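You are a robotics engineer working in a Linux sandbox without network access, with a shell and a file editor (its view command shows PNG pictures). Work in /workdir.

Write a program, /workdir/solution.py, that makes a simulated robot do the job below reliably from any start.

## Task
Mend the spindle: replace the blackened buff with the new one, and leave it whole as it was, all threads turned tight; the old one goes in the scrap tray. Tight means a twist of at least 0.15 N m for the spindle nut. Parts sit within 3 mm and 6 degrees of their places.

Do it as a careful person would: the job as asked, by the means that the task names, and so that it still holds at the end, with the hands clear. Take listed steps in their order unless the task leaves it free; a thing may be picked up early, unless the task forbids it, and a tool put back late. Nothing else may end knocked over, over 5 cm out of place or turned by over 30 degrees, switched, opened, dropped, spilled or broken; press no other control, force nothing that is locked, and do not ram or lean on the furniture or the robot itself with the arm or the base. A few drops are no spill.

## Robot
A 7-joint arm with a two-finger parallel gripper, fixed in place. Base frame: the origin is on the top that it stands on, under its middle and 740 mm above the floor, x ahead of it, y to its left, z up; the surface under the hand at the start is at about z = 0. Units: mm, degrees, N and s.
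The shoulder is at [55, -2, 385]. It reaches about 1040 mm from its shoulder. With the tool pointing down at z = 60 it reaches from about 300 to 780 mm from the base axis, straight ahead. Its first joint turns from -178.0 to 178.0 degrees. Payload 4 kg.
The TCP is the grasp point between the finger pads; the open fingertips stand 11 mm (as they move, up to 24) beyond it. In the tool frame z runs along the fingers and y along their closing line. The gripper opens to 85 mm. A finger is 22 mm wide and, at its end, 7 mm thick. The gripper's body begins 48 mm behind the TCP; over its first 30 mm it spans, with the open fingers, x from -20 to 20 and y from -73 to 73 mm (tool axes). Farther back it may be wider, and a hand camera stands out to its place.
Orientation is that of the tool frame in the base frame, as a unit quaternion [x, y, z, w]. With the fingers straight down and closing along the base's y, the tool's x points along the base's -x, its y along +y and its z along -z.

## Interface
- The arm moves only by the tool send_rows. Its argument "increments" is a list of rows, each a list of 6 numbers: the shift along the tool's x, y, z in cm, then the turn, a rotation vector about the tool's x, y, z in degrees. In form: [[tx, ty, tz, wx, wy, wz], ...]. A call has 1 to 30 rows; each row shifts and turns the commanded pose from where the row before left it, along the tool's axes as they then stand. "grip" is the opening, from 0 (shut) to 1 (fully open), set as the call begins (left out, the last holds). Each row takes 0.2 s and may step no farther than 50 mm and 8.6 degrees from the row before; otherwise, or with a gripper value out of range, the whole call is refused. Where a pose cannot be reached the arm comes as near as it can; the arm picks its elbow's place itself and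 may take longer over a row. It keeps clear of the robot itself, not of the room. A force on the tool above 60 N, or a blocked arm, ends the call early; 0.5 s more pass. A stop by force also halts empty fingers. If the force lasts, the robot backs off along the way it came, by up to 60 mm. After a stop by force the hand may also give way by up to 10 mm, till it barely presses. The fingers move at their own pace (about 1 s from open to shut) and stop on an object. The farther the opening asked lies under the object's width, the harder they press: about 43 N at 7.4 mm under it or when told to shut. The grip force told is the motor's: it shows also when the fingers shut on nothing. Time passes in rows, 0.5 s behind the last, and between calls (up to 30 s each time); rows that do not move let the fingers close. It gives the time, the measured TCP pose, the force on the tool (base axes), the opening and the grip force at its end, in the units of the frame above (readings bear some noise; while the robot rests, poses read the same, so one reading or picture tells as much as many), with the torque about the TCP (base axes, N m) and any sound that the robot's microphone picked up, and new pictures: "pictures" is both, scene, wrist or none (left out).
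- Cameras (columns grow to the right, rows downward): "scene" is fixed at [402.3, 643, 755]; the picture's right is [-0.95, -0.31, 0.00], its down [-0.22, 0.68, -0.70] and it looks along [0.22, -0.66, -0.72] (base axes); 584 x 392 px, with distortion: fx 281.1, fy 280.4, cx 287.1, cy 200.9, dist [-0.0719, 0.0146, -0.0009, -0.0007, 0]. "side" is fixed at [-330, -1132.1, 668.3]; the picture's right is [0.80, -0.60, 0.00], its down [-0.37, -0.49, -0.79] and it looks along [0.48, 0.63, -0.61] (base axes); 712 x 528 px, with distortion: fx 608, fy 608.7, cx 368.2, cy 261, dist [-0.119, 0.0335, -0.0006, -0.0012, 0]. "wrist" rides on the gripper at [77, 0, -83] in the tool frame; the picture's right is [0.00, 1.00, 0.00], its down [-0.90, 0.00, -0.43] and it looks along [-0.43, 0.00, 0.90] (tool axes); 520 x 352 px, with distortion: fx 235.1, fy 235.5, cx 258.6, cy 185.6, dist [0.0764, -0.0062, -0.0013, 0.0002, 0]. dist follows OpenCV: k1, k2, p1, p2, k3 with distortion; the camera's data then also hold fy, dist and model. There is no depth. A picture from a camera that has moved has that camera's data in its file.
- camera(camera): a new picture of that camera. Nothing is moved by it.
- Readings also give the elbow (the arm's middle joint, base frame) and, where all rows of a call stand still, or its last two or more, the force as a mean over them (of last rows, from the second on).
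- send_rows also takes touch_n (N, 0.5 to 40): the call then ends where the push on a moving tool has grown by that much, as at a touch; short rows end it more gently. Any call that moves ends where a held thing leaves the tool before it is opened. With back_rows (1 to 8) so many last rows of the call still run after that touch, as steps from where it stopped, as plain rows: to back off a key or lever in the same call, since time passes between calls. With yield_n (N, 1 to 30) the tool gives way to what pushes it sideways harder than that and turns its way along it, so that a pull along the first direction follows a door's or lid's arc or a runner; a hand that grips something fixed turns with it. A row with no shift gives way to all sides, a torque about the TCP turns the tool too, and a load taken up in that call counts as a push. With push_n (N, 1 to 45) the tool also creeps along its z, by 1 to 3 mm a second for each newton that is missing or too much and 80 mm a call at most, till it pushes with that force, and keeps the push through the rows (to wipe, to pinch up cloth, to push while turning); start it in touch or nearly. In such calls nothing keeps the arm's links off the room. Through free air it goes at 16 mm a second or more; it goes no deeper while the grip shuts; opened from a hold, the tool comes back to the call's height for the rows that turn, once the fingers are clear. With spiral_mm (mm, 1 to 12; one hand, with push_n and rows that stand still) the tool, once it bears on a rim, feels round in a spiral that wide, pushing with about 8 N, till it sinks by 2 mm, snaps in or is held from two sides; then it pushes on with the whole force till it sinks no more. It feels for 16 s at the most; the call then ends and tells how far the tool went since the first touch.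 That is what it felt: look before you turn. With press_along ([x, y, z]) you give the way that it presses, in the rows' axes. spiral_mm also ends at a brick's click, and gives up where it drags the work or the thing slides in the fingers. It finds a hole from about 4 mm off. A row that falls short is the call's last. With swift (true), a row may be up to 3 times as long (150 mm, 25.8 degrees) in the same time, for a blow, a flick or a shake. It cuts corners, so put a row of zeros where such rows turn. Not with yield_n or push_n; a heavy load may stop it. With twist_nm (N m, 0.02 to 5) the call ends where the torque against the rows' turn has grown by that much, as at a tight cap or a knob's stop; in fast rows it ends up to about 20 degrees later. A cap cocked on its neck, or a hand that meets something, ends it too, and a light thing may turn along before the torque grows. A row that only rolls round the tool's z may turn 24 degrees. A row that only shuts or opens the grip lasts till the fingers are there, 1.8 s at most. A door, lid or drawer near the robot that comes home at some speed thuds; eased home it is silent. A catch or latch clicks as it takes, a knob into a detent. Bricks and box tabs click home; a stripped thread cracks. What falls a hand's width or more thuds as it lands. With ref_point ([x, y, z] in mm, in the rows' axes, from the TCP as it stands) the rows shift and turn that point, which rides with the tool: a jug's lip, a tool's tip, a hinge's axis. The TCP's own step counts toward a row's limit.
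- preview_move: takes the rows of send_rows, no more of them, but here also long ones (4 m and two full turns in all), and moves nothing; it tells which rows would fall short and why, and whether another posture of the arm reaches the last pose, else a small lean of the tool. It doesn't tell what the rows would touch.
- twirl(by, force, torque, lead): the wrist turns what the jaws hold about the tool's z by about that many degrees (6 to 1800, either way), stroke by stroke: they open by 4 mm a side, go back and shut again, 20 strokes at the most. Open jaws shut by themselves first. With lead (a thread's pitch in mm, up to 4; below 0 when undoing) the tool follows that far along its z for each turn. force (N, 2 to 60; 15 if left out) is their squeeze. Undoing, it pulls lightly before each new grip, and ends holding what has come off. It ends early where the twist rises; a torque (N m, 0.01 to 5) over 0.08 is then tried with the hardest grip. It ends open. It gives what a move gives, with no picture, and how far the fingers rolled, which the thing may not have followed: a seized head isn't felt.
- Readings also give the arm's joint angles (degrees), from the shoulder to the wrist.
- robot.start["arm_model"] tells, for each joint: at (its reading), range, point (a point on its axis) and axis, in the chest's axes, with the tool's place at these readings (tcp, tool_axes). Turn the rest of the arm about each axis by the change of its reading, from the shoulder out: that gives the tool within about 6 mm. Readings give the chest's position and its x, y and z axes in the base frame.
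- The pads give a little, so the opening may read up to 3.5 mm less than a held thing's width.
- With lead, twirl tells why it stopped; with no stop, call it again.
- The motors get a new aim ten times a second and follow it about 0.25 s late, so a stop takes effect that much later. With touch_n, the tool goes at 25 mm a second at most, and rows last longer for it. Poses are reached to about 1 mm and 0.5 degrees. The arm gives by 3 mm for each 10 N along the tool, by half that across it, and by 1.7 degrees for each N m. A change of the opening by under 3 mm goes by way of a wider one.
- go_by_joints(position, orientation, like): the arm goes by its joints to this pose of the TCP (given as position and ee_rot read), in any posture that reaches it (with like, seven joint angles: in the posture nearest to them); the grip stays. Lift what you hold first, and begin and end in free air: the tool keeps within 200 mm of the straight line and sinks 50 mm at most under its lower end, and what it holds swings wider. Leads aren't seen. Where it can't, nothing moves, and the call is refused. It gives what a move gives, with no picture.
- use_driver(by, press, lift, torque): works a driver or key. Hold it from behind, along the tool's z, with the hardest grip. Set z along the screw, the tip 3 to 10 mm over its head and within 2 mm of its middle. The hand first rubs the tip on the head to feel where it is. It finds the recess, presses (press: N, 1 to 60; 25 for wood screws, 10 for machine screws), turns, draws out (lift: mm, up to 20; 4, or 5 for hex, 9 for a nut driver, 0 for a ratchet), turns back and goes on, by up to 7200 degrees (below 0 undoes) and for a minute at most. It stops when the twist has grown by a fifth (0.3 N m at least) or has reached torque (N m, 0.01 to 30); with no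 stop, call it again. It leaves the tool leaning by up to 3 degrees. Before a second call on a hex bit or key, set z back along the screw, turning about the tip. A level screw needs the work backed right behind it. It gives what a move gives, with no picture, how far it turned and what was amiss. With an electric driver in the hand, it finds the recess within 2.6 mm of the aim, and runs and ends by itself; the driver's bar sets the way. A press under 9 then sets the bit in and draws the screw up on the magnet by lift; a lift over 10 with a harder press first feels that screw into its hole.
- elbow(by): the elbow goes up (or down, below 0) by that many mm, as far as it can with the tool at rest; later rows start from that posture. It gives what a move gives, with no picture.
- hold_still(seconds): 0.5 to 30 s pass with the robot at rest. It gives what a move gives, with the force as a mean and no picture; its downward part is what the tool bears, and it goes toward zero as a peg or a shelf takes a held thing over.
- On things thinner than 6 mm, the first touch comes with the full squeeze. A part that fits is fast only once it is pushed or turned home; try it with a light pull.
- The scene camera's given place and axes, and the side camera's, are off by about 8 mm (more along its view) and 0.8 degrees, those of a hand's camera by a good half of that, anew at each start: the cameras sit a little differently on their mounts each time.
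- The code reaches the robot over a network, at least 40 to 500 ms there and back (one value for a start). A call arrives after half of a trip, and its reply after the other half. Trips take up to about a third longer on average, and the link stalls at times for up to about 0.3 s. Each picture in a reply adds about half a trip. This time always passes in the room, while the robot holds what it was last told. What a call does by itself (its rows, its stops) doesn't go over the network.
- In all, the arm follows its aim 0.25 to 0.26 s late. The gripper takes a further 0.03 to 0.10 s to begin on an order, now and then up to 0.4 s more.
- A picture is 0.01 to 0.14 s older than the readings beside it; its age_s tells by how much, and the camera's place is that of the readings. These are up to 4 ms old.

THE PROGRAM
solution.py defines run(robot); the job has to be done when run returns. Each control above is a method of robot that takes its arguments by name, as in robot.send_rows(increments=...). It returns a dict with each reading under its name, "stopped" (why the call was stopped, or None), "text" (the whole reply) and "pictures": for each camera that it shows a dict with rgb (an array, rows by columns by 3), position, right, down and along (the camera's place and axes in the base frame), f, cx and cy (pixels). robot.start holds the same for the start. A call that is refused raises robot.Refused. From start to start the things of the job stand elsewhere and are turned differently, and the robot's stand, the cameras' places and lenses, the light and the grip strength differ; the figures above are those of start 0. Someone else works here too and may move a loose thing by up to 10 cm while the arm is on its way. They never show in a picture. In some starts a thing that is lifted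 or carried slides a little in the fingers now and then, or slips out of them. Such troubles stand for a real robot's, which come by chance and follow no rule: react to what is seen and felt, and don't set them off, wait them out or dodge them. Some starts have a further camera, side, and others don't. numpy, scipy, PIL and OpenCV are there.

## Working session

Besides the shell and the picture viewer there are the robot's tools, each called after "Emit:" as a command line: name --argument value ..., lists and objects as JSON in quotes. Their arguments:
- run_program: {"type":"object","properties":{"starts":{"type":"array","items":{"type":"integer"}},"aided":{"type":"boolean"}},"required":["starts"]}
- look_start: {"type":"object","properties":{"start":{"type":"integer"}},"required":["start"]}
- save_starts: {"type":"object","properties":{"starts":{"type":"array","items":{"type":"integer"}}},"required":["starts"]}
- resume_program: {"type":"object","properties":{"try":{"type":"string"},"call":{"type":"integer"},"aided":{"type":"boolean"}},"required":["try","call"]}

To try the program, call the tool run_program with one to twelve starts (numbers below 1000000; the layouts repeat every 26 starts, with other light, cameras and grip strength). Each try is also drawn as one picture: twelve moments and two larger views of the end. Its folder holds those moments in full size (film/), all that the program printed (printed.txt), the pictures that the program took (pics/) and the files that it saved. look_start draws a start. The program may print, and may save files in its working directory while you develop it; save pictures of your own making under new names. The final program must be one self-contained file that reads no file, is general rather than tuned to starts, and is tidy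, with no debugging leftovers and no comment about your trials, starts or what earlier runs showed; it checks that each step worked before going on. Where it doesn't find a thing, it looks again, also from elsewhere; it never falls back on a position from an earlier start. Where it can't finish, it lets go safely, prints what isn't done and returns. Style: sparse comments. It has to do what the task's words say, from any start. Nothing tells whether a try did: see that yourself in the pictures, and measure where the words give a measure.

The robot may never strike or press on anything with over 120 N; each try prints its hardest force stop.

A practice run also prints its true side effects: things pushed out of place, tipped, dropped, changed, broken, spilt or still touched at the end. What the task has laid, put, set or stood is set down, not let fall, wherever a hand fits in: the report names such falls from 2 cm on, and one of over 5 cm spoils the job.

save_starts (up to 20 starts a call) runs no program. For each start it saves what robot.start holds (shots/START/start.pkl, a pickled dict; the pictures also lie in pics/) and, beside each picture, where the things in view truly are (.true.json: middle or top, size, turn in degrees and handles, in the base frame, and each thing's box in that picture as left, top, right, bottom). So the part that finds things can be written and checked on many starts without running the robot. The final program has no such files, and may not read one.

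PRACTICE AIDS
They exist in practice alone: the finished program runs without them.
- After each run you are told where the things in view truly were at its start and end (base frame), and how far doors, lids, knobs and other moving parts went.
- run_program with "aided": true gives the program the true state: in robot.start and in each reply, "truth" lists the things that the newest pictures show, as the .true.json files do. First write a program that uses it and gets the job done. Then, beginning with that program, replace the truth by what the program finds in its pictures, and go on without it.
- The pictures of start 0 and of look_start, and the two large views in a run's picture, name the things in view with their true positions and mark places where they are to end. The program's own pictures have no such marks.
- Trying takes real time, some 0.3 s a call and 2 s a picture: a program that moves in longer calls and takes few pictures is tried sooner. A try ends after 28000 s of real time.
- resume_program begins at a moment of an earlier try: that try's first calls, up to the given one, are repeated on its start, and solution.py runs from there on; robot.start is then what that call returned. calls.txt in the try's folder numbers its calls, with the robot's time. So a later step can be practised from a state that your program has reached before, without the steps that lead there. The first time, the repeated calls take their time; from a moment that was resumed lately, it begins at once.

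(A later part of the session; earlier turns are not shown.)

```bash
cd /workdir; cat dev/src/2_find.py
```

```text
Pose = namedtuple("Pose", "base axis")


def middle(part, pose):
    return pose.base + part.height / 2 * pose.axis


def lean(pose):
    return np.degrees(np.arccos(np.clip(pose.axis[2], -1, 1)))


def turned_over(part, pose):
    return Pose(pose.base + part.height * pose.axis, -pose.axis)


def circle(axis, count):
    first = np.cross(axis, (0.6, 0.48, 0.64))
    first /= np.linalg.norm(first)
    return towards(np.arange(count) * 360 / count)[:, :2] @ np.array([first, np.cross(axis, first)])


def body(part, pose):
    """Points on the part's outside, 20 for each circle of its profile."""
    out = circle(pose.axis, 20)
    return np.vstack([pose.base + radius * out + height * pose.axis for radius, height in part.profile])


def top_rims(shot, part, base):
    """The top rims of an upright part; for the cap, whose top is a cone, its outline."""
    outlines = []
    for radius, height in part.rims:
        out = towards(np.linspace(0, 360, int(12 + 1.5 * radius), endpoint=False))
        near = (out @ (shot.origin - base) > 0) & (part is CAP)
        points = base + radius * out + np.where(near, 0, height)[:, None] * UP
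        image = shot.redness if part is CAP else shot.tone
        outlines.append((shot, image, points, np.cross(UP, out), np.ones(len(points), bool)))
    return outlines


def fit_upright(shot, part, base):
    x, quality = fit_edges(lambda x: top_rims(shot, part, flat(x, base[2])), base[:2], 10, (3, 2))
    return Pose(flat(x, base[2]), UP), quality


def grounds_round(shot, part, place):
    """The heights of what the part may lie on, the likeliest first; none on the leaflet or the floor."""
    around = shot.colour_at(ring(place, part.radius + 9, 5))
    counts = sorted((((around == colour).sum(), z) for colour, z in GROUNDS.items()), reverse=True)
    if sum(count for count, _ in counts) <= 0.25 * (around != UNSEEN).sum():
        return []
    return [z for count, z in counts if count >= min(counts[0][0], 5)]


def candidates(shot, part, near, reach, allowed):
    """Up to four places where a patch of the part's colour and size shows, as (score, underside), best first."""
    inner, outer, height = part.face
    step = 1.5
    cells = grid(near, reach + 45, step, height)
    mask = np.isin(shot.colour_at(cells), part.colours).astype(np.float32)
    t = np.arange(-30, 31) * step
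    r = np.hypot(t[:, None], t[None])
    face, around = (r >= inner) & (r <= outer), (r >= part.radius + 6) & (r <= part.radius + 11)
    score = cv2.filter2D(mask, -1, face / face.sum() - around / around.sum())
    peaks = (score == ndimage.maximum_filter(score, 15)) & (score > 0.25) & (apart(cells, near) <= reach)
    found = []
    for i in map(tuple, np.argwhere(peaks)[np.argsort(-score[peaks])]):
        if len(found) < 4 and allowed(cells[i]) and all(apart(cells[i], p) > part.radius for _, p in found):
            for ground in grounds_round(shot, part, cells[i])[:1]:
                found.append((score[i], flat(shot.on_plane(shot.project(cells[i]), ground + height)[0], ground)))
    return found


def find_upright(shot, part, found):
    """The pose of the part among the candidates if it stands level on its face."""
    fits = [(score, *fit_upright(shot, part, place)) for score, place in found]
    score, pose, quality = max(fits, key=lambda fit: fit[0] + fit[2], default=(0, None, 0))
    return pose if quality > 0.6 and score + quality > 1.15 else None


def overlap(shots, part, place):
    """A function that tells, from 0 to 1, how well a pose near this place covers the part's colour."""
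    views = []
    for shot in shots:
        size = shot.picture["f"] / np.linalg.norm(place - shot.origin)
        half = int((part.radius + 32) * size)
        corner = np.rint(shot.project(place + part.height / 2 * UP)) - half
        colour = cv2.warpAffine(shot.colour, np.c_[np.eye(2), -corner], (2 * half, 2 * half),
                                flags=cv2.INTER_NEAREST, borderValue=UNSEEN)
        views.append((shot, corner, np.isin(colour, part.colours), colour != UNSEEN, int(14 * size) + 1))

    def match(pose):
        points, shares = body(part, pose), []
        for shot, corner, coloured, seen, margin in views:
            pixels = np.rint(16 * (shot.project(points) - corner)).astype(np.int32)
            inside = np.zeros(seen.shape, np.uint8)
            for i in range(0, len(pixels) - 20, 20):
                cv2.fillConvexPoly(inside, cv2.convexHull(pixels[i:i + 40]), 1, shift=4)
            around = cv2.polylines(inside.copy(), [cv2.convexHull(pixels)], True, 1, margin, shift=4) > inside
            inside = inside > 0
            area = max((inside & seen).sum(), 0.7 * inside.sum(), 1)
            shares.append((inside & coloured).sum() / (area + (around & coloured).sum()))
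        return np.mean(shares)

    return match


def resting(part, place, slant, heading):
    """The pose with its middle over the place, its lowest point at that height, leaning toward the heading."""
    axis = np.cos(np.radians(slant)) * UP + np.sin(np.radians(slant)) * towards(heading)
    base = flat(place) - part.height / 2 * axis
    return Pose(base + (place[2] - body(part, Pose(base, axis))[:, 2].min()) * UP, axis)


def resting_poses(shots, part, place):
    """For each way that the part can rest, how well it then covers its colour and its pose, best first."""
    def pose(x):
        return resting(part, flat(x, place[2]), slant, x[2])

    match, fits = overlap(shots, part, place), []
    for slant in (0, min(380 / part.radius, 35), 90) + {NUT: (180,), FLANGE: (135, 180)}.get(part, ()):
        height = middle(part, pose(np.zeros(3)))[2]
        start = np.mean([s.on_plane(s.project(place + part.face[2] * UP), height)[0, :2] for s in shots], 0)
        best = max(np.arange(0, 360, 20.0), key=lambda turn: match(pose((*start, turn))))
        for turn in (0, 180, 90, -90) if slant % 180 else (0,):
            x = np.array([*start, best + turn])
            fit = minimize(lambda x: -match(pose(x)), x, method="Nelder-Mead", options=dict(
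                initial_simplex=np.vstack([x, x + np.diag([4, 4, 15])]), xatol=0.5, fatol=0.003, maxfev=50))
            fits.append((-fit.fun, pose(fit.x)))
    return sorted(fits, key=lambda fit: -fit[0])


def creases(shot, part, pose):
    """The part's circular edges, used as far as they can be seen."""
    out, bore = circle(pose.axis, 24), min(part.rims[-1][0], 5.8)
    rings = part.profile + ((bore, 0),) + ((bore, part.height),) * (part is not CAP)
    points = np.vstack([pose.base + radius * out + height * pose.axis for radius, height in rings])
    tangents = np.tile(np.cross(pose.axis, out), (len(rings), 1))
    ray = (shot.origin - pose.base) / np.linalg.norm(shot.origin - pose.base)
    way = (points - pose.base)[:, None] + np.array([1, 2, 4, 7, 11, 17, 25])[:, None] * ray
    along, (radii, heights) = way @ pose.axis, np.transpose(part.profile)
    hidden = np.linalg.norm(np.cross(way, pose.axis), axis=-1) < np.interp(along, heights, radii, 0, 0) - 0.2
    used = ~hidden.any(1) & (shot.colour_at(points) != UNSEEN) & (np.abs(tangents @ ray) < 0.97)
    return shot, shot.tone, points, tangents, used


def fit_freely(shots, part, pose):
    def moved(x):
        axis = Rotation.from_rotvec(x[3:], degrees=True).apply(pose.axis)
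        return Pose(middle(part, pose) + x[:3] - part.height / 2 * axis, axis)

    x, quality = fit_edges(lambda x: [creases(shot, part, moved(x)) for shot in shots], np.zeros(6),
                           np.array([4, 4, 0.7, 2.5, 2.5, 2.5]), (5, 3, 2, 1.5))
    return moved(x), quality


def shows_collar(shot, centre):
    """Whether a dark ring shows round the bore of the nut, which means that it lies upside down."""
    rings = np.array([ring(centre, radius, centre[2] + 4.5) for radius in np.arange(5.5, 11, 0.5)])
    u, v = np.moveaxis(shot.project(rings).astype(np.float32), -1, 0)
    light = cv2.remap(np.log(shot.tone.sum(-1) + 0.1), u, v, cv2.INTER_LINEAR)
    dips = np.minimum(np.maximum.accumulate(light), np.maximum.accumulate(light[::-1])[::-1]) - light
    return np.percentile(dips.max(0), 70) > 0.06


def find_tumbled(shots, part, place):
    """The pose, however the part lies, that best fits its edges and its colour in these pictures, or None."""
    grounds, guesses = grounds_round(shots[0], part, place) or [place[2]], []
    for ground in grounds:
        base = flat(shots[0].on_plane(shots[0].project(place + part.face[2] * UP), ground + part.face[2])[0], ground)
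        guesses += [fit_upright(shot, part, base + shift)[0] for shot in shots for shift in ring((0, 0), 3, 0, 3)]
    guesses += [pose for _, pose in resting_poses(shots, part, place)]
    match = overlap(shots, part, place)
    pose, quality = max((fit_freely(shots, part, guess) for guess in guesses), key=lambda fit: fit[1] + match(fit[0]))
    if quality + match(pose) < 1.1:
        return None
    if lean(pose) > 90 and part not in ONE_WAY:
        pose = turned_over(part, pose)
    slant = 90 * round(lean(pose) / 90)
    settled = min((resting(part, flat(middle(part, pose), z), slant, bearing(pose.axis)) for z in grounds),
                  key=lambda other: abs(middle(part, other) - middle(part, pose))[2])
    if (abs(lean(pose) - slant) > (22 if len(grounds) == 1 else 1.5 + 100 / part.radius)
            or abs(middle(part, settled) - middle(part, pose))[2] > 4.5):
        return pose
    if part is NUT and slant != 90 and any(shows_collar(s, middle(part, settled)) for s in shots) != (slant == 180):
        settled = turned_over(part, settled)
    return settled if lean(settled) > 45 else fit_upright(shots[0], part, settled.base)[0]


Tray = namedtuple("Tray", "centre yaw")


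def find_tray(shot):
    """The largest red square that shows whole, or None."""
    mask = cv2.morphologyEx((shot.colour == RED).astype(np.uint8), cv2.MORPH_OPEN, np.ones((3, 3)))
    for outline in sorted(cv2.findContours(mask, cv2.RETR_EXTERNAL, cv2.CHAIN_APPROX_NONE)[0], key=len)[::-1][:3]:
        centre, size, yaw = cv2.minAreaRect(shot.on_plane(outline, 28)[:, :2].astype(np.float32))
        if 112 < min(size) and max(size) < 155:
            return Tray(flat(centre), yaw)
    return None


def orientation(heading, tilt=0.0):
    """Tool axes with x along the heading and the fingers leaning from straight down toward it."""
    ahead, t = towards(heading), np.radians(tilt)
    x, z = np.cos(t) * ahead + np.sin(t) * UP, np.sin(t) * ahead - np.cos(t) * UP
    return np.column_stack([x, np.cross(z, x), z])


def fingertip(gap):
    """How far the fingertips stand beyond the TCP."""
    return np.sqrt(56.8 ** 2 - (gap / 2 - 5.4) ** 2) - 32


def grip_point(part, pose, heading, tilt, width):
    """Where the TCP goes so that the pads cover most of the part and keep off the ground."""
    centre, depth = middle(part, pose), part.height / 2 - part.grip + fingertip(part.width)
    if part is FLANGE and width > part.width:
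        centre, depth = pose.base + 1.5 * pose.axis, 9
    elif abs(pose.axis[2]) < 0.5:
        depth = min(part.radius - 1.5, 11)
    sink = 11 * abs(np.sin(np.radians(tilt)))
    tip = centre + (sink - depth) * UP + np.clip(0.27 * tilt, -9, 9) * towards(heading)
    return tip - fingertip(width) * orientation(heading, tilt)[:, 2]


def finger_points(gap):
    section = ((0, 0), (7, 0), (10, 12), (14, 24), (20, 37))
    return np.array([(x, side * (gap / 2 + y), fingertip(gap) - back)
                     for x in (-11, 0, 11) for side in (-1, 1) for y, back in section])


def finger_corners(gap, side):
    half, tip = gap / 2, fingertip(gap) + 2
    section = ((half - 2, tip), (half + 10, tip), (half + 36, -35), (half + 36, -55), (half - 4, -55))
    return np.array([(x, side * y, z) for x in (-14, 14) for y, z in section])


# Points on the hand's body, its camera and the wrist; and round the fingers with what they hold.
HAND = np.vstack([[(x, y * w, z) for x in (-20, 20) for y in np.linspace(-1, 1, 7) for w, z in ((60, -20), (73, -48))],
                  [(x, y, z) for x, z in ((55, -62), (100, -75), (100, -110)) for y in (-40, -20, 0, 20, 40)],
                  *[ring((0, 0), r, z, 12) for r, z in ((42, -85), (48, -140), (55, -200), (60, -260), (65, -320))]])
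FINGERS = np.vstack([ring((0, 0), 28, 28, 12), [(0, y, 22) for y in (-48, 0, 48)]])


def largest_hull(mask):
    """The convex outline of the mask's largest patch, as a mask and as corners."""
    labels = ndimage.label(mask)[0]
    cells = np.argwhere(labels == np.bincount(labels[labels > 0]).argmax())
    corners = cv2.convexHull(cells[:, ::-1].astype(np.int32))
    return cv2.fillConvexPoly(np.zeros(mask.shape, np.uint8), corners, 1) > 0, cv2.approxPolyDP(corners, 2, True)[:, 0]


class Worktop:
    """A map from above: the bare bench, its edge, the board and the leaflet."""

    STEP, HALF = 4.0, 560

    def __init__(self, shots, spindle, shoulder):
        self.spindle, self.shoulder = spindle, shoulder
        self.cells = grid(spindle, self.HALF, self.STEP, 0.0)
        seen = np.array([shot.colour_at(self.cells) for shot in shots])
        bare, wood = (seen == BENCH).any(0), (seen == WOOD).any(0)
        pale = ndimage.binary_opening((seen == WHITE).any(0) & ~bare & ~wood, disc(2))
        tall, self.behind_foot = np.zeros(bare.shape, bool), np.zeros(bare.shape)
        if pale.sum() * self.STEP ** 2 > 100 ** 2:
            tall, corners = largest_hull(ndimage.binary_closing(pale, disc(1)))
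            corners = self.cells[corners[:, 1], corners[:, 0]]
            outward = np.cross(UP, np.roll(corners, -1, 0) - corners)
            foot = outward[((spindle - corners) * outward).sum(1).argmax()]
            along = self.cells @ foot / np.linalg.norm(foot)
            self.behind_foot = along[tall].max() - along
            tall |= (seen == UNSEEN).all(0) & (self.behind_foot > 0)
        self.bare = ndimage.binary_opening(~ndimage.binary_opening(~bare, disc(1)), disc(2)) & ~tall
        self.from_tall = self.distance(~tall) - self.distance(tall)
        self.from_edge = self.distance(largest_hull(self.bare)[0])
        self.from_board = self.distance(~ndimage.binary_opening(wood & ~bare & ~tall, disc(8)))

    def distance(self, mask):
        return ndimage.distance_transform_edt(mask) * self.STEP if not mask.all() else np.full(mask.shape, 1e3)

    def at(self, layer, points):
        index = np.rint((np.asarray(points)[..., :2] - self.cells[0, 0, :2]) / self.STEP).astype(int)
        index = index.clip(0, len(layer) - 1)
        return layer[index[..., 0], index[..., 1]]

    def within(self, centre, radius):
        return apart(self.cells, centre) < radius

    def clearance(self, points):
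        """How far the points stay from the leaflet, which leans back, and from the spindle."""
        leaflet = np.maximum(self.at(self.from_tall, points), 0.45 * points[:, 2] - self.at(self.behind_foot, points))
        leaflet[points[:, 2] > 290] = 1e3
        beside = apart(points, self.spindle) - np.where(points[:, 2] < 125, 27, 14)
        return np.minimum(leaflet, np.maximum(beside, points[:, 2] - 163)).min()

    def spots(self, part, others):
        """Free places for the part, best first; others are the (place, radius) of what lies about."""
        free = self.bare.copy()
        for place, radius in others:
            free &= ~self.within(place, radius)
        room = self.distance(free) - part.radius
        away = np.linalg.norm(self.cells - self.spindle, axis=-1)
        reach = apart(self.cells, self.shoulder)
        cost = (away + 8 * np.maximum(40 - room, 0) + 4 * np.maximum(135 - away, 0)
                + 4 * np.maximum(90 - self.from_tall, 0) + 2 * np.maximum(100 - self.from_edge, 0))
        usable = ((room > 24) & (away > 112) & (self.from_tall > 60) & (self.from_edge > 45)
                  & (reach > 340) & (reach < 695))
        for spot in self.cells[usable][np.argsort(cost[usable])]:
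            if self.at(self.from_tall, np.linspace(self.spindle, spot, 12)).min() > 40:
                yield spot
```

Emit:
save_starts --starts '[1018]'

```text
shots/1018: start.pkl, pics/000_scene.true.json, pics/000_wrist.true.json, pics/000_side.true.json
```

```bash
cd /workdir; cat dev/src/3_arm.py; cat dev/off.py; cat dev/cls.py
```

```text
class Failed(Exception):
    """The job cannot go on."""


class Mishap(Exception):
    """A part is not where it should be; it is sought and the step is begun again."""


def wrap(angle):
    return (angle + 180) % 360 - 180


def angles(axes):
    heading = bearing(axes[:, 1]) + 90
    return heading, np.degrees(np.arctan2(axes[2, 0], axes[:, 0] @ towards(heading)))


class Arm:
    """Moves by rows, keeping track of the commanded pose."""

    STILL = [0.0] * 6

    def __init__(self, robot):
        self.robot = robot
        self.held, self.width, self.first_gap = None, 0.0, 0.0
        self.heard = ""
        self.note(robot.start)
        self.aim, self.aim_axes = self.p, self.axes
        model = robot.start["arm_model"]
        shoulder, elbow, wrist = (np.array(model["point"][i]) for i in (1, 3, 5))
        self.shoulder = np.array(robot.start["chest position"]) + shoulder @ np.array(robot.start["chest axes"])
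        self.upper, self.fore = np.linalg.norm(elbow - shoulder), np.linalg.norm(wrist - elbow)
        self.hand = np.linalg.norm(model["tcp"] - wrist)

    def note(self, reply):
        self.reply = reply
        self.p = np.array(reply["position"], float)
        self.axes = Rotation.from_quat(reply["ee_rot"]).as_matrix()
        self.gap = reply["finger_gap"]
        self.force = np.array(reply.get("mean force", reply["force"]), float)
        self.twist = reply["ft_torque"][2]
        self.stopped = reply.get("stopped") or next((key for key in reply if "out of reach" in key), None)
        self.heard += str(reply.get("heard", ""))

    def reaches(self, p, axes):
        """Whether the pose can be had with the elbow up and the wrist neither straight nor at its stops."""
        wrist = p - self.hand * axes[:, 2] - self.shoulder
        far, span = np.linalg.norm(wrist), self.upper + self.fore
        if not 0.37 * span < far < span - 15:
            return False
        bend = np.arccos((far ** 2 + self.fore ** 2 - self.upper ** 2) / (2 * far * self.fore))
        slope, ahead = np.arcsin(wrist[2] / far) - bend, towards(bearing(wrist))
        along = axes[:, 2] @ (np.cos(slope) * ahead + np.sin(slope) * UP)
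        inward = axes[:, 2] @ (np.sin(slope) * ahead - np.cos(slope) * UP)
        return -0.33 < along < 0.93 and inward > 0.05

    def send(self, rows, gap=None, pictures="none", **options):
        if gap is not None:
            options["grip"] = float(np.clip(gap / 85, 0, 1))
        while rows:
            part, rows = np.array(rows[:30], float), rows[30:]
            self.note(self.robot.send_rows(increments=part.tolist(), pictures="none" if rows else pictures, **options))
            start = self.aim
            for row in part:
                self.aim = self.aim + self.aim_axes @ row[:3] * 10
                self.aim_axes = self.aim_axes @ Rotation.from_rotvec(row[3:], degrees=True).as_matrix()
            if self.stopped:
                way = self.aim - start
                if "row's line" in self.stopped and way.any() and not np.round(part[:, 3:], 1).any():
                    self.aim = start + way * ((self.p - start) @ way) / (way @ way)
                else:
                    self.adopt_pose()
                break
        if self.held and (self.gap < self.width - 5 or "left the tool" in (self.stopped or "")):
            raise Mishap(f"the {self.held.name} slips out of the fingers")

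    def hold(self, part, width):
        self.held, self.width, self.first_gap = part, width, self.gap

    def has_slid(self):
        return abs(self.gap - self.first_gap) > 1.5

    def adopt_pose(self):
        self.aim, self.aim_axes = self.p, self.axes

    def poses(self, start, end, step=45):
        """The poses between two (place, heading, tilt); the wrist turns the way that does not wind it up."""
        (p0, h0, t0), (p1, h1, t1) = start, end
        h1 = h0 + wrap(bearing(p1) - bearing(p0)) + wrap(h1 - bearing(p1)) - wrap(h0 - bearing(p0))
        count = int(max(np.linalg.norm(p1 - p0) / step, np.hypot(h1 - h0, t1 - t0) / 7.8)) + 1
        return [(p0 + s * (p1 - p0), orientation(h0 + s * (h1 - h0), t0 + s * (t1 - t0)))
                for s in np.arange(1, count + 1) / count]

    def go(self, p, heading=None, tilt=0.0, step=45, first=0, still=0, **options):
        """Goes straight to p; first and still are the rows of rest before and after."""
        here, here_axes = self.aim, self.aim_axes
        if heading is None:
            count = int(np.linalg.norm(p - here) / step) + 1
            rows = [[*((p - here) @ here_axes / 10 / count), 0, 0, 0]] * count
        else:
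            rows, now = [], angles(here_axes)
            askew = Rotation.from_matrix(here_axes.T @ orientation(*now)).as_rotvec(degrees=True)
            if np.linalg.norm(askew) > 0.7:
                count = int(np.linalg.norm(askew) / 8) + 1
                rows, here_axes = [[0, 0, 0, *(askew / count)]] * count, orientation(*now)
            for place, axes in self.poses((here, *now), (p, heading, tilt), step):
                rows.append([*((place - here) @ here_axes / 10),
                             *Rotation.from_matrix(here_axes.T @ axes).as_rotvec(degrees=True)])
                here, here_axes = place, axes
        self.send([self.STILL] * first + rows + [self.STILL] * still, **options)

    def go_z(self, z, **options):
        self.go(flat(self.aim, z), **options)

    def go_exactly(self, p, heading, tilt=0.0, **options):
        for _ in range(3):
            self.go(p, heading, tilt, step=20, still=2, **options)
            miss, turn = self.p - self.aim, Rotation.from_matrix(self.aim_axes.T @ self.axes).as_rotvec()
            if np.linalg.norm(miss * [1, 1, 0.6]) < 0.9 and np.linalg.norm(turn) < np.radians(0.8):
                return
            self.aim = self.aim + 0.7 * miss
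            self.aim_axes = self.aim_axes @ Rotation.from_rotvec(0.7 * turn).as_matrix()

    def set_gap(self, gap, **options):
        self.send([self.STILL], gap, **options)

    def roll(self, turn, lift=0.0, rise=0.0, gap=None, **options):
        """Sets the grip, shifts up by lift, then turns clockwise as seen from above while going up by rise."""
        count = int(abs(turn) / 8.2) + 1
        rows = [self.STILL] * (gap is not None) + [[0, 0, -lift / 10, 0, 0, 0]]
        self.send(rows + [[0, 0, -rise / 10 / count, 0, 0, turn / count]] * count, gap, **options)

    def feel_for_hole(self, width):
        self.send([self.STILL] * 3, push_n=8, spiral_mm=width, press_along=(-UP @ self.axes).tolist())
        self.adopt_pose()

    def tidy_posture(self):
        """Brings the elbow back up and undoes a flipped wrist; call it in free air."""
        q = self.reply["joint angles"]
        if q[5] < 0 or abs(q[4]) > 100:
            self.go_z(max(self.aim[2], 330))
            self.note(self.robot.go_by_joints(position=self.p.tolist(), orientation=list(self.reply["ee_rot"]),
                                              like=[float(bearing(self.p)), 40, 0, 67, 0, 73, 0]))
            self.adopt_pose()
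        elif abs(q[2] + 0.23 * wrap(angles(self.axes)[0] - bearing(self.p))) > 30:
            self.note(self.robot.elbow(by=200))
            self.adopt_pose()
import sys,pickle,glob,time,numpy as np
exec(''.join(open(f).read() for f in sorted(glob.glob('/workdir/dev/src/*.py'))))
np.set_printoptions(precision=2,suppress=True,linewidth=200)
PARTS={p.name:p for p in (CAP,NUT,FLANGE,COTTON,SPACER,OLD_BUFF,BUFF)}
TN={'cap':'tip cap','nut':'spindle nut','flange':'clamp flange','cotton wheel':'stitched cotton wheel','spacer':'wheel spacer','new buff':'buff','blackened buff':'blackened buff'}
def load(run,n): return pickle.load(open(f'/workdir/runs/{run}/w{n:03d}.pkl','rb'))
def mkshot(d,mount=None,bench=None):
    sh=Shot(d,d['mount'] if mount is None else mount,d['bench'] if bench is None else bench)
    for side in (-1,1): sh.hide(d['p']+finger_corners(d['gap'],side)@d['R'].T)
    return sh
class R: start=pickle.load(open('/workdir/shots/0/start.pkl','rb'))
def job(run,n):
    d=load(run,n); j=Job(R); j.mount,j.bench,j.spindle=d['mount'],d['bench'],d['spindle']
    ds=[pickle.load(open(f,'rb')) for f in sorted(glob.glob(f'/workdir/runs/{run}/w*.pkl'))[:20]]
    ds=[x for x in ds if x['bench'] is None][-5:]
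    j.top=Worktop([mkshot(x,d["mount"]) for x in ds],j.spindle,j.arm.shoulder)
    st=d['state']; j.plate_yaw=st['plate_yaw']; j.tray=st['tray'] and Tray(*st['tray'])
    j.places={PARTS[k]:v for k,v in st['places'].items()}; j.mounted={PARTS[k]:v for k,v in st['mounted'].items()}
    return j,d,mkshot(d)
exec(open('/workdir/dev/off.py').read())
PAL=np.uint8([(60,90,70),(255,255,255),(0,255,255),(0,0,255),(160,100,40),(255,255,0),(255,0,0),(0,255,0),(40,0,40),(120,120,255),(255,0,255)])
rows=[]
for a in sys.argv[1:]:
    r,ks=a.split(':')
    fs=sorted(glob.glob(f'/workdir/runs/{r}/w*.pkl'))
    row=[]
    for k in ks.split(','):
        d=pickle.load(open(fs[int(k)],'rb')); sh=mkshot(d)
        row+= [d['rgb'],PAL[sh.colour]]
    rows.append(np.hstack(row))
im=np.vstack(rows)
cv2.imwrite('/tmp/a.png',im[...,::-1])
```

```bash
cd /workdir; cat dev/src/4_job.py
```

```text
SPINDLE_TIP = 155.0
OVER_SPINDLE = 205.0
CAMERA = np.array([77.0, 0.0, -83.0])
BUFF_TILT = 35.0  # straight from above, the palm would meet the spindle's tip before the fingers reach a buff
ASIDE = 75.0  # a leaning hand heads this far left, with the wrist bent and away from the leaflet
THREAD_START, PITCH = 134.5, 1.25
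STROKE, STROKE_FROM = 192.0, -72.0
LEAD = PITCH * STROKE / 360
STROKES = int((THREAD_START - NUT.seat) / LEAD) + 1
TIGHT = 0.28
STACK = (CAP, NUT, FLANGE, COTTON, SPACER)
Grip = namedtuple("Grip", "pose point heading tilt width ready")


def tilt_range(part):
    """How far the hand leans either way over the bench; the flange cannot lie on its side and goes over at once."""
    return (-40.0, 72.0) if part is FLANGE else (-25.0, 58.0)


def righting(part, axis):
    """For a held part's axis in tool axes: the hand's tilt that brings it nearest upright, and the lean left."""
    if abs(axis[1]) > 0.7:
        return 0.0, 90.0
    upright, ends = np.degrees(np.arctan2(axis[0], -axis[2])), tilt_range(part)
    tilt = min((*ends, float(np.clip(upright, *ends))), key=lambda tilt: abs(wrap(upright - tilt)))
    return tilt, abs(wrap(upright - tilt))


class Job:
    def __init__(self, robot):
        self.arm = Arm(robot)
        self.start_pictures = robot.start["pictures"]
        self.mount, self.bench, self.top = np.zeros(6), None, None
        self.spindle = self.plate_yaw = self.plate_bias = self.tray = self.grasp = self.buff_spot = None
        self.mounted = {part: part.seat for part in (OLD_BUFF, *STACK)}
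        self.places = {}
        self.upset = set()
        self.nut_twist = 0.0

    # Looking

    def shot(self):
        arm = self.arm
        picture = (arm.reply.get("pictures") or {}).get("wrist")
        shot = Shot(picture or arm.robot.camera(camera="wrist")["pictures"]["wrist"], self.mount, self.bench)
        for side in (-1, 1):
            shot.hide(arm.p + finger_corners(arm.gap, side) @ arm.axes.T)
        return shot

    def look(self, p, heading, tilt=0.0, **options):
        if self.top:
            self.travel(p, heading, tilt, still=2, pictures="wrist", **options)
        else:
            self.arm.go(p, heading, tilt, still=2, pictures="wrist", **options)
        return self.shot()

    def overviews(self, centre):
        heading = bearing(centre)
        yield self.look(flat(centre - 60 * towards(heading), 370), heading, gap=85)
        yield self.look(flat(centre + 20 * towards(heading), 350), heading, 20)

    def spindle_guesses(self):
        yield from sorted((spot_spindle(Shot(p)) for p in self.start_pictures.values()), key=lambda g: -g[0])
        ahead, height = bearing(self.arm.p), max(self.arm.p[2], 350)
        for swing in (0, -30, 30):
            for turn in (0, 75, -75):
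                p = flat(470 * towards(ahead + swing), height)
                yield spot_spindle(self.look(p, ahead + swing + turn, 12))

    def survey(self):
        for score, guess in self.spindle_guesses():
            if score < 0.25:
                continue
            shots = list(self.overviews(guess))
            (score, centre), (other_score, other) = map(spot_spindle, shots)
            if min(score, other_score) < 0.25 or np.linalg.norm(centre - other) > 25:
                continue
            heading = bearing(centre)
            self.arm.go(flat(centre, 260), heading)
            shots += [self.look(flat(centre, OVER_SPINDLE), heading + turn) for turn in (100, 15, -70)]
            scores, places = zip(*map(spot_spindle, shots))
            fit = min(scores) >= 0.25 and calibrate(shots, places)
            if fit:
                break
        else:
            raise Failed("the spindle was not found")
        self.spindle, self.plate_yaw, self.mount = fit
        self.bench = shots[1].bench
        self.top = Worktop(shots, self.spindle, self.arm.shoulder)
        self.tray = find_tray(shots[1])
        if self.tray is None:
            self.tray = self.search_tray()
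        for shot in shots:
            pose = find_upright(shot, BUFF, candidates(shot, BUFF, self.spindle, 480, self.on_worktop))
            if pose:
                self.places[BUFF] = pose.base
                break
        else:
            self.places[BUFF] = self.spindle - 180 * towards(heading)
            self.locate(BUFF)
        self.buff_spot = next(self.spots(BUFF), None)

    def on_worktop(self, p):
        return (self.top.at(self.top.from_tall, p) > -10 and self.top.at(self.top.from_edge, p) > 0
                and apart(p, self.spindle) > 28 and 230 < np.hypot(*p[:2]) < 950)

    def views_round(self, near):
        """Pictures of the bench round the place, then of all the bench."""
        p = flat(near * np.clip(np.hypot(*near[:2]), 420, 660) / np.hypot(*near[:2]), 300)
        for turn in (0, 80, -70):
            yield self.look(p, bearing(near) + turn, 15, gap=85)
        ahead = bearing(self.spindle)
        for reach in (680, 400):
            for turn in (0, 80, -70):
                yield self.look(flat(reach * towards(ahead), 340), ahead + turn, 15)

    def close_view(self, near, side, back=0):
        """A picture of the place from as close as the hand has room, turned to this side and so far back."""
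        options = []
        for rank, (height, tilt, more) in enumerate(((110, 0, 0), (205, 0, 0), (170, 25, 110), (205, 0, -90))):
            for turn in range(-120, 121, 20):
                heading = bearing(near) + turn
                p, axes = flat(near - (back + more) * towards(heading), height), orientation(heading, tilt)
                if self.room(p, axes, np.vstack([HAND, FINGERS])) > 10:
                    hidden = self.top.clearance(np.linspace(flat(near, 15), p + axes @ CAMERA, 12)[3:]) < 20
                    options.append((20 * rank + 0.1 * abs(turn - side) + 50 * hidden, p, heading, tilt))
        if not options:
            return None
        return self.look(*min(options, key=lambda option: option[0])[1:], gap=70)

    def cleared(self, shot, part):
        """Masks in the picture what could be mistaken for the part."""
        plate = shot.covered(square(self.spindle, PLATE_HALF + 4, self.plate_yaw, PLATE_TOP)) & (shot.colour == BLUE)
        if plate.any():
            shot.colour[plate & (shot.light > np.median(shot.light[plate]) - 0.25)] = PLATE
        for radius, low, high in ((20, PLATE_TOP, 40), (28, 40, 52), (14, 52, 66), (8, 66, SPINDLE_TIP)):
            shot.hide(np.vstack([ring(self.spindle, radius, z) for z in (low, high)]))
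        known = {**self.places, **{other: flat(self.spindle, z) for other, z in self.mounted.items()}}
        for other, p in known.items():
            if other is not part and set(other.colours) & set(part.colours):
                shot.hide(np.vstack([ring(p, other.radius + 2, p[2] + z) for z in (0, other.height)]))
        if part is CAP:
            shot.hide(np.vstack([square(self.tray.centre, TRAY_HALF + 1, self.tray.yaw, z) for z in (0, TRAY_TOP + 1)]))
        return shot

    def search_tray(self):
        for shot in self.views_round(self.spindle + 180 * towards(bearing(self.spindle))):
            tray = find_tray(shot)
            if tray:
                return tray
        raise Failed("the scrap tray was not found")

    def sightings(self, part):
        """Where the part was last, twice, then the places where something like it shows."""
        near, seen = self.places[part], []
        yield from (near, near)
        for shot in self.views_round(near):
            found = candidates(self.cleared(shot, part), part, near, 520, self.on_worktop)
            for match, pose in sorted((resting_poses([shot], part, p)[0] for _, p in found), key=lambda fit: -fit[0]):
                if match > 0.4 and all(apart(pose.base, p) > 25 for p in seen):
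                    seen.append(pose.base)
                    yield flat(middle(part, pose))

    def measure(self, part, near, side):
        """The part's pose if it shows near this place, else None, and the picture."""
        shot = self.close_view(near, side)
        found = candidates(self.cleared(shot, part), part, near, 130, self.on_worktop) if shot else []
        upright = find_upright(shot, part, found)
        if (upright and part not in self.upset and len(grounds_round(shot, part, upright.base)) == 1
                and overlap([shot], part, upright.base)(upright) > 0.6):
            return upright, shot
        fits = [(*resting_poses([shot], part, p)[0], p) for _, p in found]
        match, pose, place = max(fits, key=lambda fit: fit[0] - apart(fit[2], near) / 1000, default=(0, None, None))
        if match < 0.4 or apart(middle(part, pose), near) > 20:
            return (pose if match >= 0.4 else None), shot
        above = self.close_view(near, side, CAMERA[0])
        shots = [shot, self.cleared(above, part)] if above else [shot]
        return find_tumbled(shots, part, place), shots[-1]

    def locate(self, part):
        for near, side in zip(self.sightings(part), cycle((0, 80, -80))):
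            for _ in range(3):
                pose, shot = self.measure(part, near, side)
                if pose is None:
                    break
                last, near = near, flat(middle(part, pose), body(part, pose)[:, 2].min())
                if apart(near, last) <= 20:
                    self.places[part] = near
                    return pose, shot
        raise Failed(f"the {part.name} was not found")

    # Moving about

    def room(self, p, axes, shape=HAND):
        """How far the hand stays from what stands tall; 0 if the pose is out of reach."""
        return self.top.clearance(p + shape @ axes.T) if self.arm.reaches(p, axes) else 0

    def finger_room(self, part, points):
        """How far the points stay from the low things round a loose part."""
        from_tray = outside_square(points, self.tray.centre, TRAY_HALF, self.tray.yaw)
        solids = [(outside_square(points, self.spindle, PLATE_HALF, self.plate_yaw), GROUNDS[PLATE]),
                  (apart(points, self.spindle) - BUFF.radius, SPINDLE_TIP),
                  (-4 - from_tray if self.in_tray(self.places[part]) else from_tray, TRAY_TOP),
                  (self.top.at(self.top.from_board, points) - 2, GROUNDS[WOOD] - 4)]
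        solids += [(apart(points, p) - other.radius, p[2] + other.height)
                   for other, p in self.places.items() if other is not part]
        return min(np.maximum(beside, points[:, 2] + 3 - top).min() for beside, top in solids)

    def in_tray(self, p):
        return outside_square(p, self.tray.centre, TRAY_HALF, self.tray.yaw) < 0

    def travel(self, p, heading, tilt=0.0, **options):
        """Goes up, across at the lowest height that is clear, and down; if need be, it turns nearer the base."""
        arm, shape = self.arm, np.vstack([HAND, FINGERS])
        here, goal = (arm.aim, *angles(arm.aim_axes)), (p, heading, tilt)

        def at_ease(place, heading, _):
            out = flat(place - arm.shoulder)
            return place + out * (np.clip(np.linalg.norm(out), 420, 620) / np.linalg.norm(out) - 1), heading, 0.0

        def faults(route):
            way = [pose for leg in zip(route, route[1:]) for pose in arm.poses(*leg, 12)]
            return (10 * sum(self.top.clearance(q + shape @ axes.T) < 9 for q, axes in way)
                    + sum(not arm.reaches(*pose) for pose in way))

        routes = []
        for height in (90.0, OVER_SPINDLE, 260.0, 330.0):
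            start, end = ((flat(q, max(q[2], height)), h, t) for q, h, t in (here, goal))
            routes += [(faults(route), route) for route in ([start, end], [start, at_ease(*start), at_ease(*end), end])]
            if min(count for count, _ in routes) == 0:
                break
        start, *across = min(routes, key=lambda route: route[0])[1]
        if start[0][2] > here[0][2] + 3:
            arm.go(start[0])
        for pose in [*(across if across[-1][0][2] > p[2] else across[:-1]), goal]:
            arm.go(*pose, **(options if pose is goal else {"gap": options.get("gap")}))
            if "passed its" in (arm.stopped or ""):
                raise Failed("the hand met something on its way")

    def headings(self, p, tilt, best):
        """The headings, with their costs, at which the hand has room over this place."""
        for turn in range(-120, 121, 15):
            heading = bearing(p) + turn
            axes = orientation(heading, tilt)
            room = self.room(flat(p, 2) - 15 * axes[:, 2], axes)
            if room > 8:
                yield 0.1 * abs(turn - best) + max(30 - room, 0), heading

    def spots(self, part, blocked=()):
        others = [(p, other.radius) for other, p in self.places.items() if other is not part]
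        others += [(p, part.radius + 15) for p in blocked]
        if self.buff_spot is not None and part is not BUFF:
            others.append((self.buff_spot, BUFF.radius))
        tilt = self.work_heading(part)[1]
        for spot in self.top.spots(part, others):
            if any(cost < 4 + 8 * (tilt == 0) for cost, _ in self.headings(spot, tilt, ASIDE * (tilt > 0))):
                yield spot

    # Holding

    def close_on(self, part, pose, width):
        arm = self.arm
        arm.set_gap(width - 10)
        if abs(arm.gap - width) > 3.5:
            arm.set_gap(min(width + 14, 85))
            return False
        axis = pose.axis @ arm.axes
        axis = axis * ([1, 0, 1] if abs(axis[1]) < 0.7 else [0, 1, 0])
        axis /= np.linalg.norm(axis)
        self.grasp = Pose((middle(part, pose) - arm.p) @ arm.axes * [1, 0, 1] - part.height / 2 * axis, axis)
        arm.hold(part, width)
        return True

    def let_go(self, room=12):
        self.arm.held = None
        self.arm.set_gap(self.arm.width + room)

    def holding_at(self, place, heading):
        """The TCP's pose that stands the held part on this place, as near upright as the hand allows."""
        tilt = righting(self.arm.held, self.grasp.axis)[0]
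        axes = orientation(heading, tilt)
        points, fingers = body(self.arm.held, self.grasp) @ axes.T, finger_points(self.arm.width) @ axes.T
        return place - flat(points.mean(0), min(points[:, 2].min(), fingers[:, 2].min())), heading, tilt

    def grips(self, part, pose, shot):
        """The ways to grip a loose part, best first; those that can stand it up count for more."""
        clutter = shot.edgy() & ~ndimage.binary_dilation(shot.covered(body(part, pose)), iterations=5)
        options = []
        for turn, tilt in product(range(-160, 161, 5), (0, BUFF_TILT, -12, 20, 50, -25, tilt_range(part)[0])):
            heading = bearing(pose.base) + turn
            axes = orientation(heading, tilt)
            seen_as = min([pose] + [turned_over(part, pose)] * (part not in ONE_WAY),
                          key=lambda way: righting(part, way.axis @ axes)[1])
            askew, width = np.degrees(np.arcsin(abs(pose.axis @ axes[:, 1]))), part.width
            if part is FLANGE and lean(pose) > 15:
< truncated lines 298-313 >
...                           + 100 * clutter[shot.pixels(landing)].mean())
                    options.append((cost, Grip(seen_as, p, heading, tilt, width, ready)))
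                if finger_room > 4:
                    break
        return [grip for _, grip in sorted(options, key=lambda option: option[0])]

    def pick(self, part, grip):
        arm, p = self.arm, grip.point
        above = p + max(30, body(part, grip.pose)[:, 2].max() - p[2] + 30) * UP
        self.travel(above + 4 * UP, grip.heading, grip.tilt, gap=grip.width + 12)
        arm.go_exactly(above, grip.heading, grip.tilt)
        if np.linalg.norm(arm.p - above) < 3:
            arm.go(p, step=5, touch_n=4)
            if arm.stopped:
                arm.go_z(arm.p[2] + 1.5)
            if arm.p[2] < p[2] + 7 and self.close_on(part, grip.pose, grip.width):
                del self.places[part]
        arm.go_z(max(90, above[2]), step=20)
        return arm.held is part

    def fetch(self, part):
        """Takes a loose part up ready for the spindle, standing it on a free spot first if need be."""
        missed, unfit = [], []
        for _ in range(10):
            pose, shot = self.locate(part)
            if part is OLD_BUFF and self.in_tray(middle(part, pose)):
                return
            grips = self.grips(part, pose, shot)
            if not grips:
                break
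            missed = [old for old in missed if apart(middle(part, old.pose), middle(part, pose)) < 10]
            grip = next((grip for grip in grips if all(
                abs(wrap(grip.heading - old.heading)) + abs(grip.tilt - old.tilt) > 25 for old in missed)), grips[0])
            self.upset.add(part)
            if not self.pick(part, grip):
                print(f"Trying again: the fingers miss the {part.name}.")
                missed.append(grip)
            elif grip.ready:
                return self.upset.remove(part)
            else:
                missed, unfit = [], unfit + ([pose.base] if lean(pose) == 0 else [])
                self.park(part, ASIDE, unfit)
        raise Failed(f"the {part.name} could not be picked up")

    def set_down(self, place, heading, room=12, slack=7):
        """Lowers the held part till it touches and lets go; False if that is more than slack too soon."""
        arm, part = self.arm, self.arm.held
        p, heading, tilt = self.holding_at(place, heading)
        self.travel(p + 30 * UP, heading, tilt)
        arm.go(p - 8 * UP, step=3, touch_n=3)
        if arm.p[2] < p[2] + slack:
            if arm.p[2] > p[2] + 5 or arm.has_slid():
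                self.upset.add(part)
            self.let_go(room)
            self.places[part] = place
        arm.go_z(max(90, arm.p[2] + 30))
        return arm.held is None

    def park(self, part, turn=None, blocked=()):
        """Sets the part on a free spot; a second early touch means that it has slid down in the fingers."""
        arm, tilt = self.arm, righting(part, self.grasp.axis)[0]
        if turn is None:
            turn = wrap(angles(arm.aim_axes)[0] - bearing(arm.aim))
        for slack in (7, 25, 25):
            spot, heading = next(((spot, heading) for limit in (12, 99) for spot in self.spots(part, blocked)
                                  for cost, heading in sorted(self.headings(spot, tilt, turn)) if cost < limit),
                                 (None, None))
            if spot is None:
                break
            if self.set_down(spot, heading, slack=slack):
                return
            blocked = [*blocked, spot]
        raise Failed(f"there is no room to set the {part.name} down")

    def look_at_tray(self):
        for _ in range(3):
            ahead = bearing(self.tray.centre)
            shot = self.look(flat(self.tray.centre - 150 * towards(ahead), 230), ahead + 35, BUFF_TILT)
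            tray = find_tray(shot)
            self.tray = tray or self.search_tray()
            if tray:
                return shot
        raise Failed("the scrap tray was not found")

    def scrap(self, part):
        self.look_at_tray()
        ahead = bearing(self.tray.centre)
        for inward, turn in ((0, 35), (0, 25), (10, 25), (20, 25), (20, 10), (0, 60), (0, 90)):
            place = flat(self.tray.centre - inward * towards(ahead), GROUNDS[RED])
            p, heading, tilt = self.holding_at(place, ahead + turn)
            if self.room(p, orientation(heading, tilt)) > 8 and self.set_down(place, heading, 9, 12):
                break
        else:
            raise Failed("the scrap tray is out of reach")
        if not candidates(self.look_at_tray(), part, self.tray.centre, 70, self.in_tray):
            raise Mishap(f"the {part.name} does not show in the tray")

    # At the spindle

    def work_heading(self, part):
        return (bearing(self.spindle) + ASIDE, BUFF_TILT) if part in (BUFF, OLD_BUFF) else (bearing(self.spindle), 0.0)

    def arrive(self):
        """Goes over the spindle and measures it anew, for its stand is loose."""
        for _ in range(4):
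            shot = self.look(flat(self.spindle, OVER_SPINDLE), bearing(self.spindle))
            fit = fit_plate(shot, self.spindle, self.plate_yaw, 0)
            if fit is None and plate_match(shot, self.spindle, self.plate_yaw) < 0.25:
                fit = fit_plate(shot, self.spindle, self.plate_yaw, 104)
            if fit is None:
                break
            centre, self.plate_yaw = fit
            if self.plate_bias is None and np.linalg.norm(centre - self.spindle) < 2:
                self.plate_bias = centre - self.spindle
            shift = centre - (0 if self.plate_bias is None else self.plate_bias) - self.spindle
            if np.linalg.norm(shift) > 0.8:
                self.spindle = self.top.spindle = self.spindle + shift
            if np.linalg.norm(shift) < 6:
                break
        self.arm.tidy_posture()

    def feel_on_spindle(self, part):
        """The height of the part's underside if it is on the shaft, else None."""
        arm, gap = self.arm, max(part.width - 9, 13)
        heading, tilt = self.work_heading(part)
        arm.go_z(max(arm.aim[2], OVER_SPINDLE), step=20)
        self.arrive()
        p = grip_point(part, Pose(flat(self.spindle, part.seat), UP), heading, tilt, gap)
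        on_top = p + (part.height - part.grip + fingertip(part.width)) * UP
        arm.go_exactly(flat(p, OVER_SPINDLE), heading, tilt, gap=gap)
        arm.go(on_top - 7 * UP, step=5, touch_n=4)
        z = part.seat + max(arm.p[2] - on_top[2], 0) if arm.stopped else None
        arm.go_z(OVER_SPINDLE, step=20)
        return z

    def take_off(self, part):
        arm = self.arm
        self.arrive()
        heading, tilt = self.work_heading(part)
        pose = Pose(flat(self.spindle, self.mounted[part]), UP)
        p = grip_point(part, pose, heading, tilt, part.width)
        arm.go(flat(p, OVER_SPINDLE), heading, tilt, gap=part.width + 16)
        arm.go_exactly(p + 22 * UP, heading, tilt)
        arm.go(p, step=5, touch_n=5)
        if arm.stopped:
            arm.go_z(arm.p[2] + 1)
        if arm.p[2] > p[2] + 6 or not self.close_on(part, pose, part.width):
            raise Mishap(f"the fingers find no hold on the {part.name}")
        if part is NUT and (pose.base[2] < THREAD_START - 3 or not self.comes_free()):
            self.unscrew()
        del self.mounted[part]
        arm.go_z(OVER_SPINDLE, step=10)

    def rewind(self, turn, z):
        """Opens the fingers and brings them round to this turn, counted counterclockwise from straight ahead."""
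        arm, ahead = self.arm, bearing(self.spindle)
        arm.go(flat(self.spindle, z), ahead + turn, gap=NUT.width + 9, first=1, still=1)
        if np.linalg.norm(arm.p - arm.aim) > 1.2:
            arm.go_exactly(flat(self.spindle, z), ahead + turn)

    def comes_free(self):
        """Pulls on the nut, gently enough not to lift the stand."""
        arm = self.arm
        z = arm.aim[2]
        for lift in (1, 2, 3, 4.5, 6, 8):
            arm.go_z(z + lift, still=3)
            if arm.force[2] < -2.5:
                arm.go_z(z)
                return False
        return True

    def unscrew(self):
        arm = self.arm
        self.let_go(9)
        for stroke in range(2 * STROKES):
            self.rewind(STROKE_FROM, min(NUT.seat + stroke * LEAD, THREAD_START) + NUT.grip)
            # The push of the first stroke keeps the stand from turning along.
            arm.roll(-STROKE, lift=-2.0 * (stroke == 0), rise=LEAD, gap=NUT.width - 8)
            if stroke + 1 >= STROKES and self.comes_free():
                self.grasp = Pose(NUT.grip * UP, -UP)
                arm.hold(NUT, NUT.width)
                return
        raise Failed("the nut does not come off")

    def slide_on(self, part, seat):
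        """Lowers the held part over the shaft until its underside is at seat; False if it does not go."""
        arm = self.arm
        self.arrive()
        if arm.has_slid():
            return False
        p, heading, tilt = self.holding_at(flat(self.spindle, SPINDLE_TIP + 9), self.work_heading(part)[0])
        home = p[2] - (SPINDLE_TIP + 9 - seat)
        if tilt > 10:
            arm.go(flat(p, OVER_SPINDLE), heading, tilt)
        arm.go_exactly(p, heading, tilt)
        for spirals_left in (2, 1, 0):
            arm.go_z(home - 4, step=4, touch_n=5)
            z = arm.p[2]
            if z < home + 4:
                met = bool(arm.stopped) or arm.force[2] > 2
                return not arm.has_slid() and (met or part is not NUT)
            if spirals_left:
                arm.feel_for_hole(4 if z > p[2] - 14 else 2)
            if arm.p[2] > z - 2:
                break
        return False

    def put_on(self, part):
        seat = THREAD_START if part is NUT else part.seat + 2 * (part is CAP)
        if not self.slide_on(part, seat) or (part is CAP and not self.press_cap()):
            self.arm.go_z(OVER_SPINDLE, step=10)
            self.park(part)
            raise Mishap(f"the {part.name} does not go home on the spindle")
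        self.let_go(9)
        self.mounted[part] = part.seat
        if part is NUT:
            self.screw_on()
        self.arm.go_z(OVER_SPINDLE, step=20)

    def screw_on(self):
        arm = self.arm
        for stroke in range(2 * STROKES):
            z = max(THREAD_START - stroke * LEAD, NUT.seat) + NUT.grip
            self.rewind(STROKE_FROM + STROKE, z)
            arm.roll(STROKE, lift=-1.5, rise=-LEAD, gap=NUT.width - 3.5, twist_nm=0.12)
            if arm.stopped:
                self.rewind(STROKE_FROM + STROKE - 60, z)
                self.nut_twist = self.tighten()
                if self.nut_twist > 0.2:
                    return self.check_nut()
        self.let_go(9)
        raise Mishap("the nut does not come tight")

    def tighten(self):
        """Turns the nut on with the hardest grip and returns the twist that it bears."""
        arm = self.arm
        arm.roll(0, lift=-2.5, gap=0)
        twists = [0.0]
        for _ in range(24):
            arm.roll(4 if twists[-1] < 0.08 else 1.5)
            twists.append(arm.twist)
            if min(twists[-2:]) > TIGHT:
                return min(twists[-2:])
        return np.median(twists[-5:])

    def check_nut(self):
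        """Feels the nut's top with the fingertips, one on each side of the shaft."""
        arm = self.arm
        top, gap = NUT.seat + NUT.height, 15
        arm.set_gap(NUT.width + 9)
        arm.go_z(top + fingertip(gap) + 12, step=10)
        arm.go(flat(self.spindle, top + fingertip(gap) + 9), bearing(self.spindle), gap=gap, still=3)
        arm.go_z(top + fingertip(gap) - 4, step=1.5, touch_n=3)
        error = arm.p[2] - fingertip(gap) - top
        if abs(error) > 2.5:
            raise Mishap(f"the nut is tight {error:.1f} mm from its seat")

    def press_cap(self):
        arm = self.arm
        arm.heard = arm.heard.rpartition("pop")[2]
        for _ in range(3):
            if "snap" in arm.heard:
                break
            arm.go_z(arm.p[2] - 9, step=1.5, touch_n=16, still=2)
            if "snap" not in arm.heard:
                arm.feel_for_hole(2)
        return "snap" in arm.heard

    # The job

    def recover(self, part):
        """Finds out whether the part is on the shaft or must be sought on the bench."""
        arm = self.arm
        arm.held, where = None, flat(arm.p)
        self.mounted.pop(part, None)
        self.upset.add(part)
        arm.go_z(max(arm.aim[2], 90) + 2)
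        if part in self.places:
            return
        z = self.feel_on_spindle(part) if apart(where, self.spindle) < 30 else None
        if z is None:
            self.places[part] = where
        else:
            self.mounted[part] = z

    def carry(self, part, deliver):
        for _ in range(6):
            try:
                if part in self.mounted:
                    self.take_off(part)
                else:
                    self.fetch(part)
                return deliver(part) if self.arm.held else None
            except Mishap as mishap:
                reason = str(mishap)
                print(f"Trying again: {reason}.")
                self.recover(part)
        raise Failed(reason)

    def inspect(self):
        for turn in (0, 60, -60):
            shot = self.look(flat(self.spindle, OVER_SPINDLE), bearing(self.spindle) + turn, gap=85)
            score, place = spot_spindle(shot)
            if score > 0.25 and apart(place, self.spindle) < 6:
                return
        raise Failed("the cap does not show on the spindle")

    def steps(self):
        yield "find the spindle, the new buff and the tray", self.survey
        for part in STACK:
            yield f"take the {part.name} off", lambda part=part: self.carry(part, self.park)
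        yield "put the blackened buff in the tray", lambda: self.carry(OLD_BUFF, self.scrap)
        for part in (BUFF, *STACK[::-1]):
            yield f"put the {part.name} on", lambda part=part: self.carry(part, self.put_on)
        yield "see that the spindle stands whole", self.inspect

    def withdraw(self):
        """Sets down what the hand still holds, opens it and lifts it clear."""
        arm = self.arm
        with suppress(Mishap):
            try:
                if arm.held:
                    self.park(arm.held)
            except Failed:
                arm.go_z(10, step=4, touch_n=3)
        arm.held = None
        arm.set_gap(min(arm.gap + 10, 85))
        arm.go_z(max(arm.p[2], 300))


def run(robot):
    job = Job(robot)
    steps = list(job.steps())
    for done, (_, step) in enumerate(steps):
        try:
            step()
        except Exception as trouble:
            print(f"Stopped: {trouble}. Not done: " + "; ".join(name for name, _ in steps[done:]) + ".")
            break
    else:
        print(f"The spindle is mended, its nut tight at {job.nut_twist:.2f} N m; the old buff is in the scrap tray.")
    with suppress(robot.Refused):
        job.withdraw()
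```

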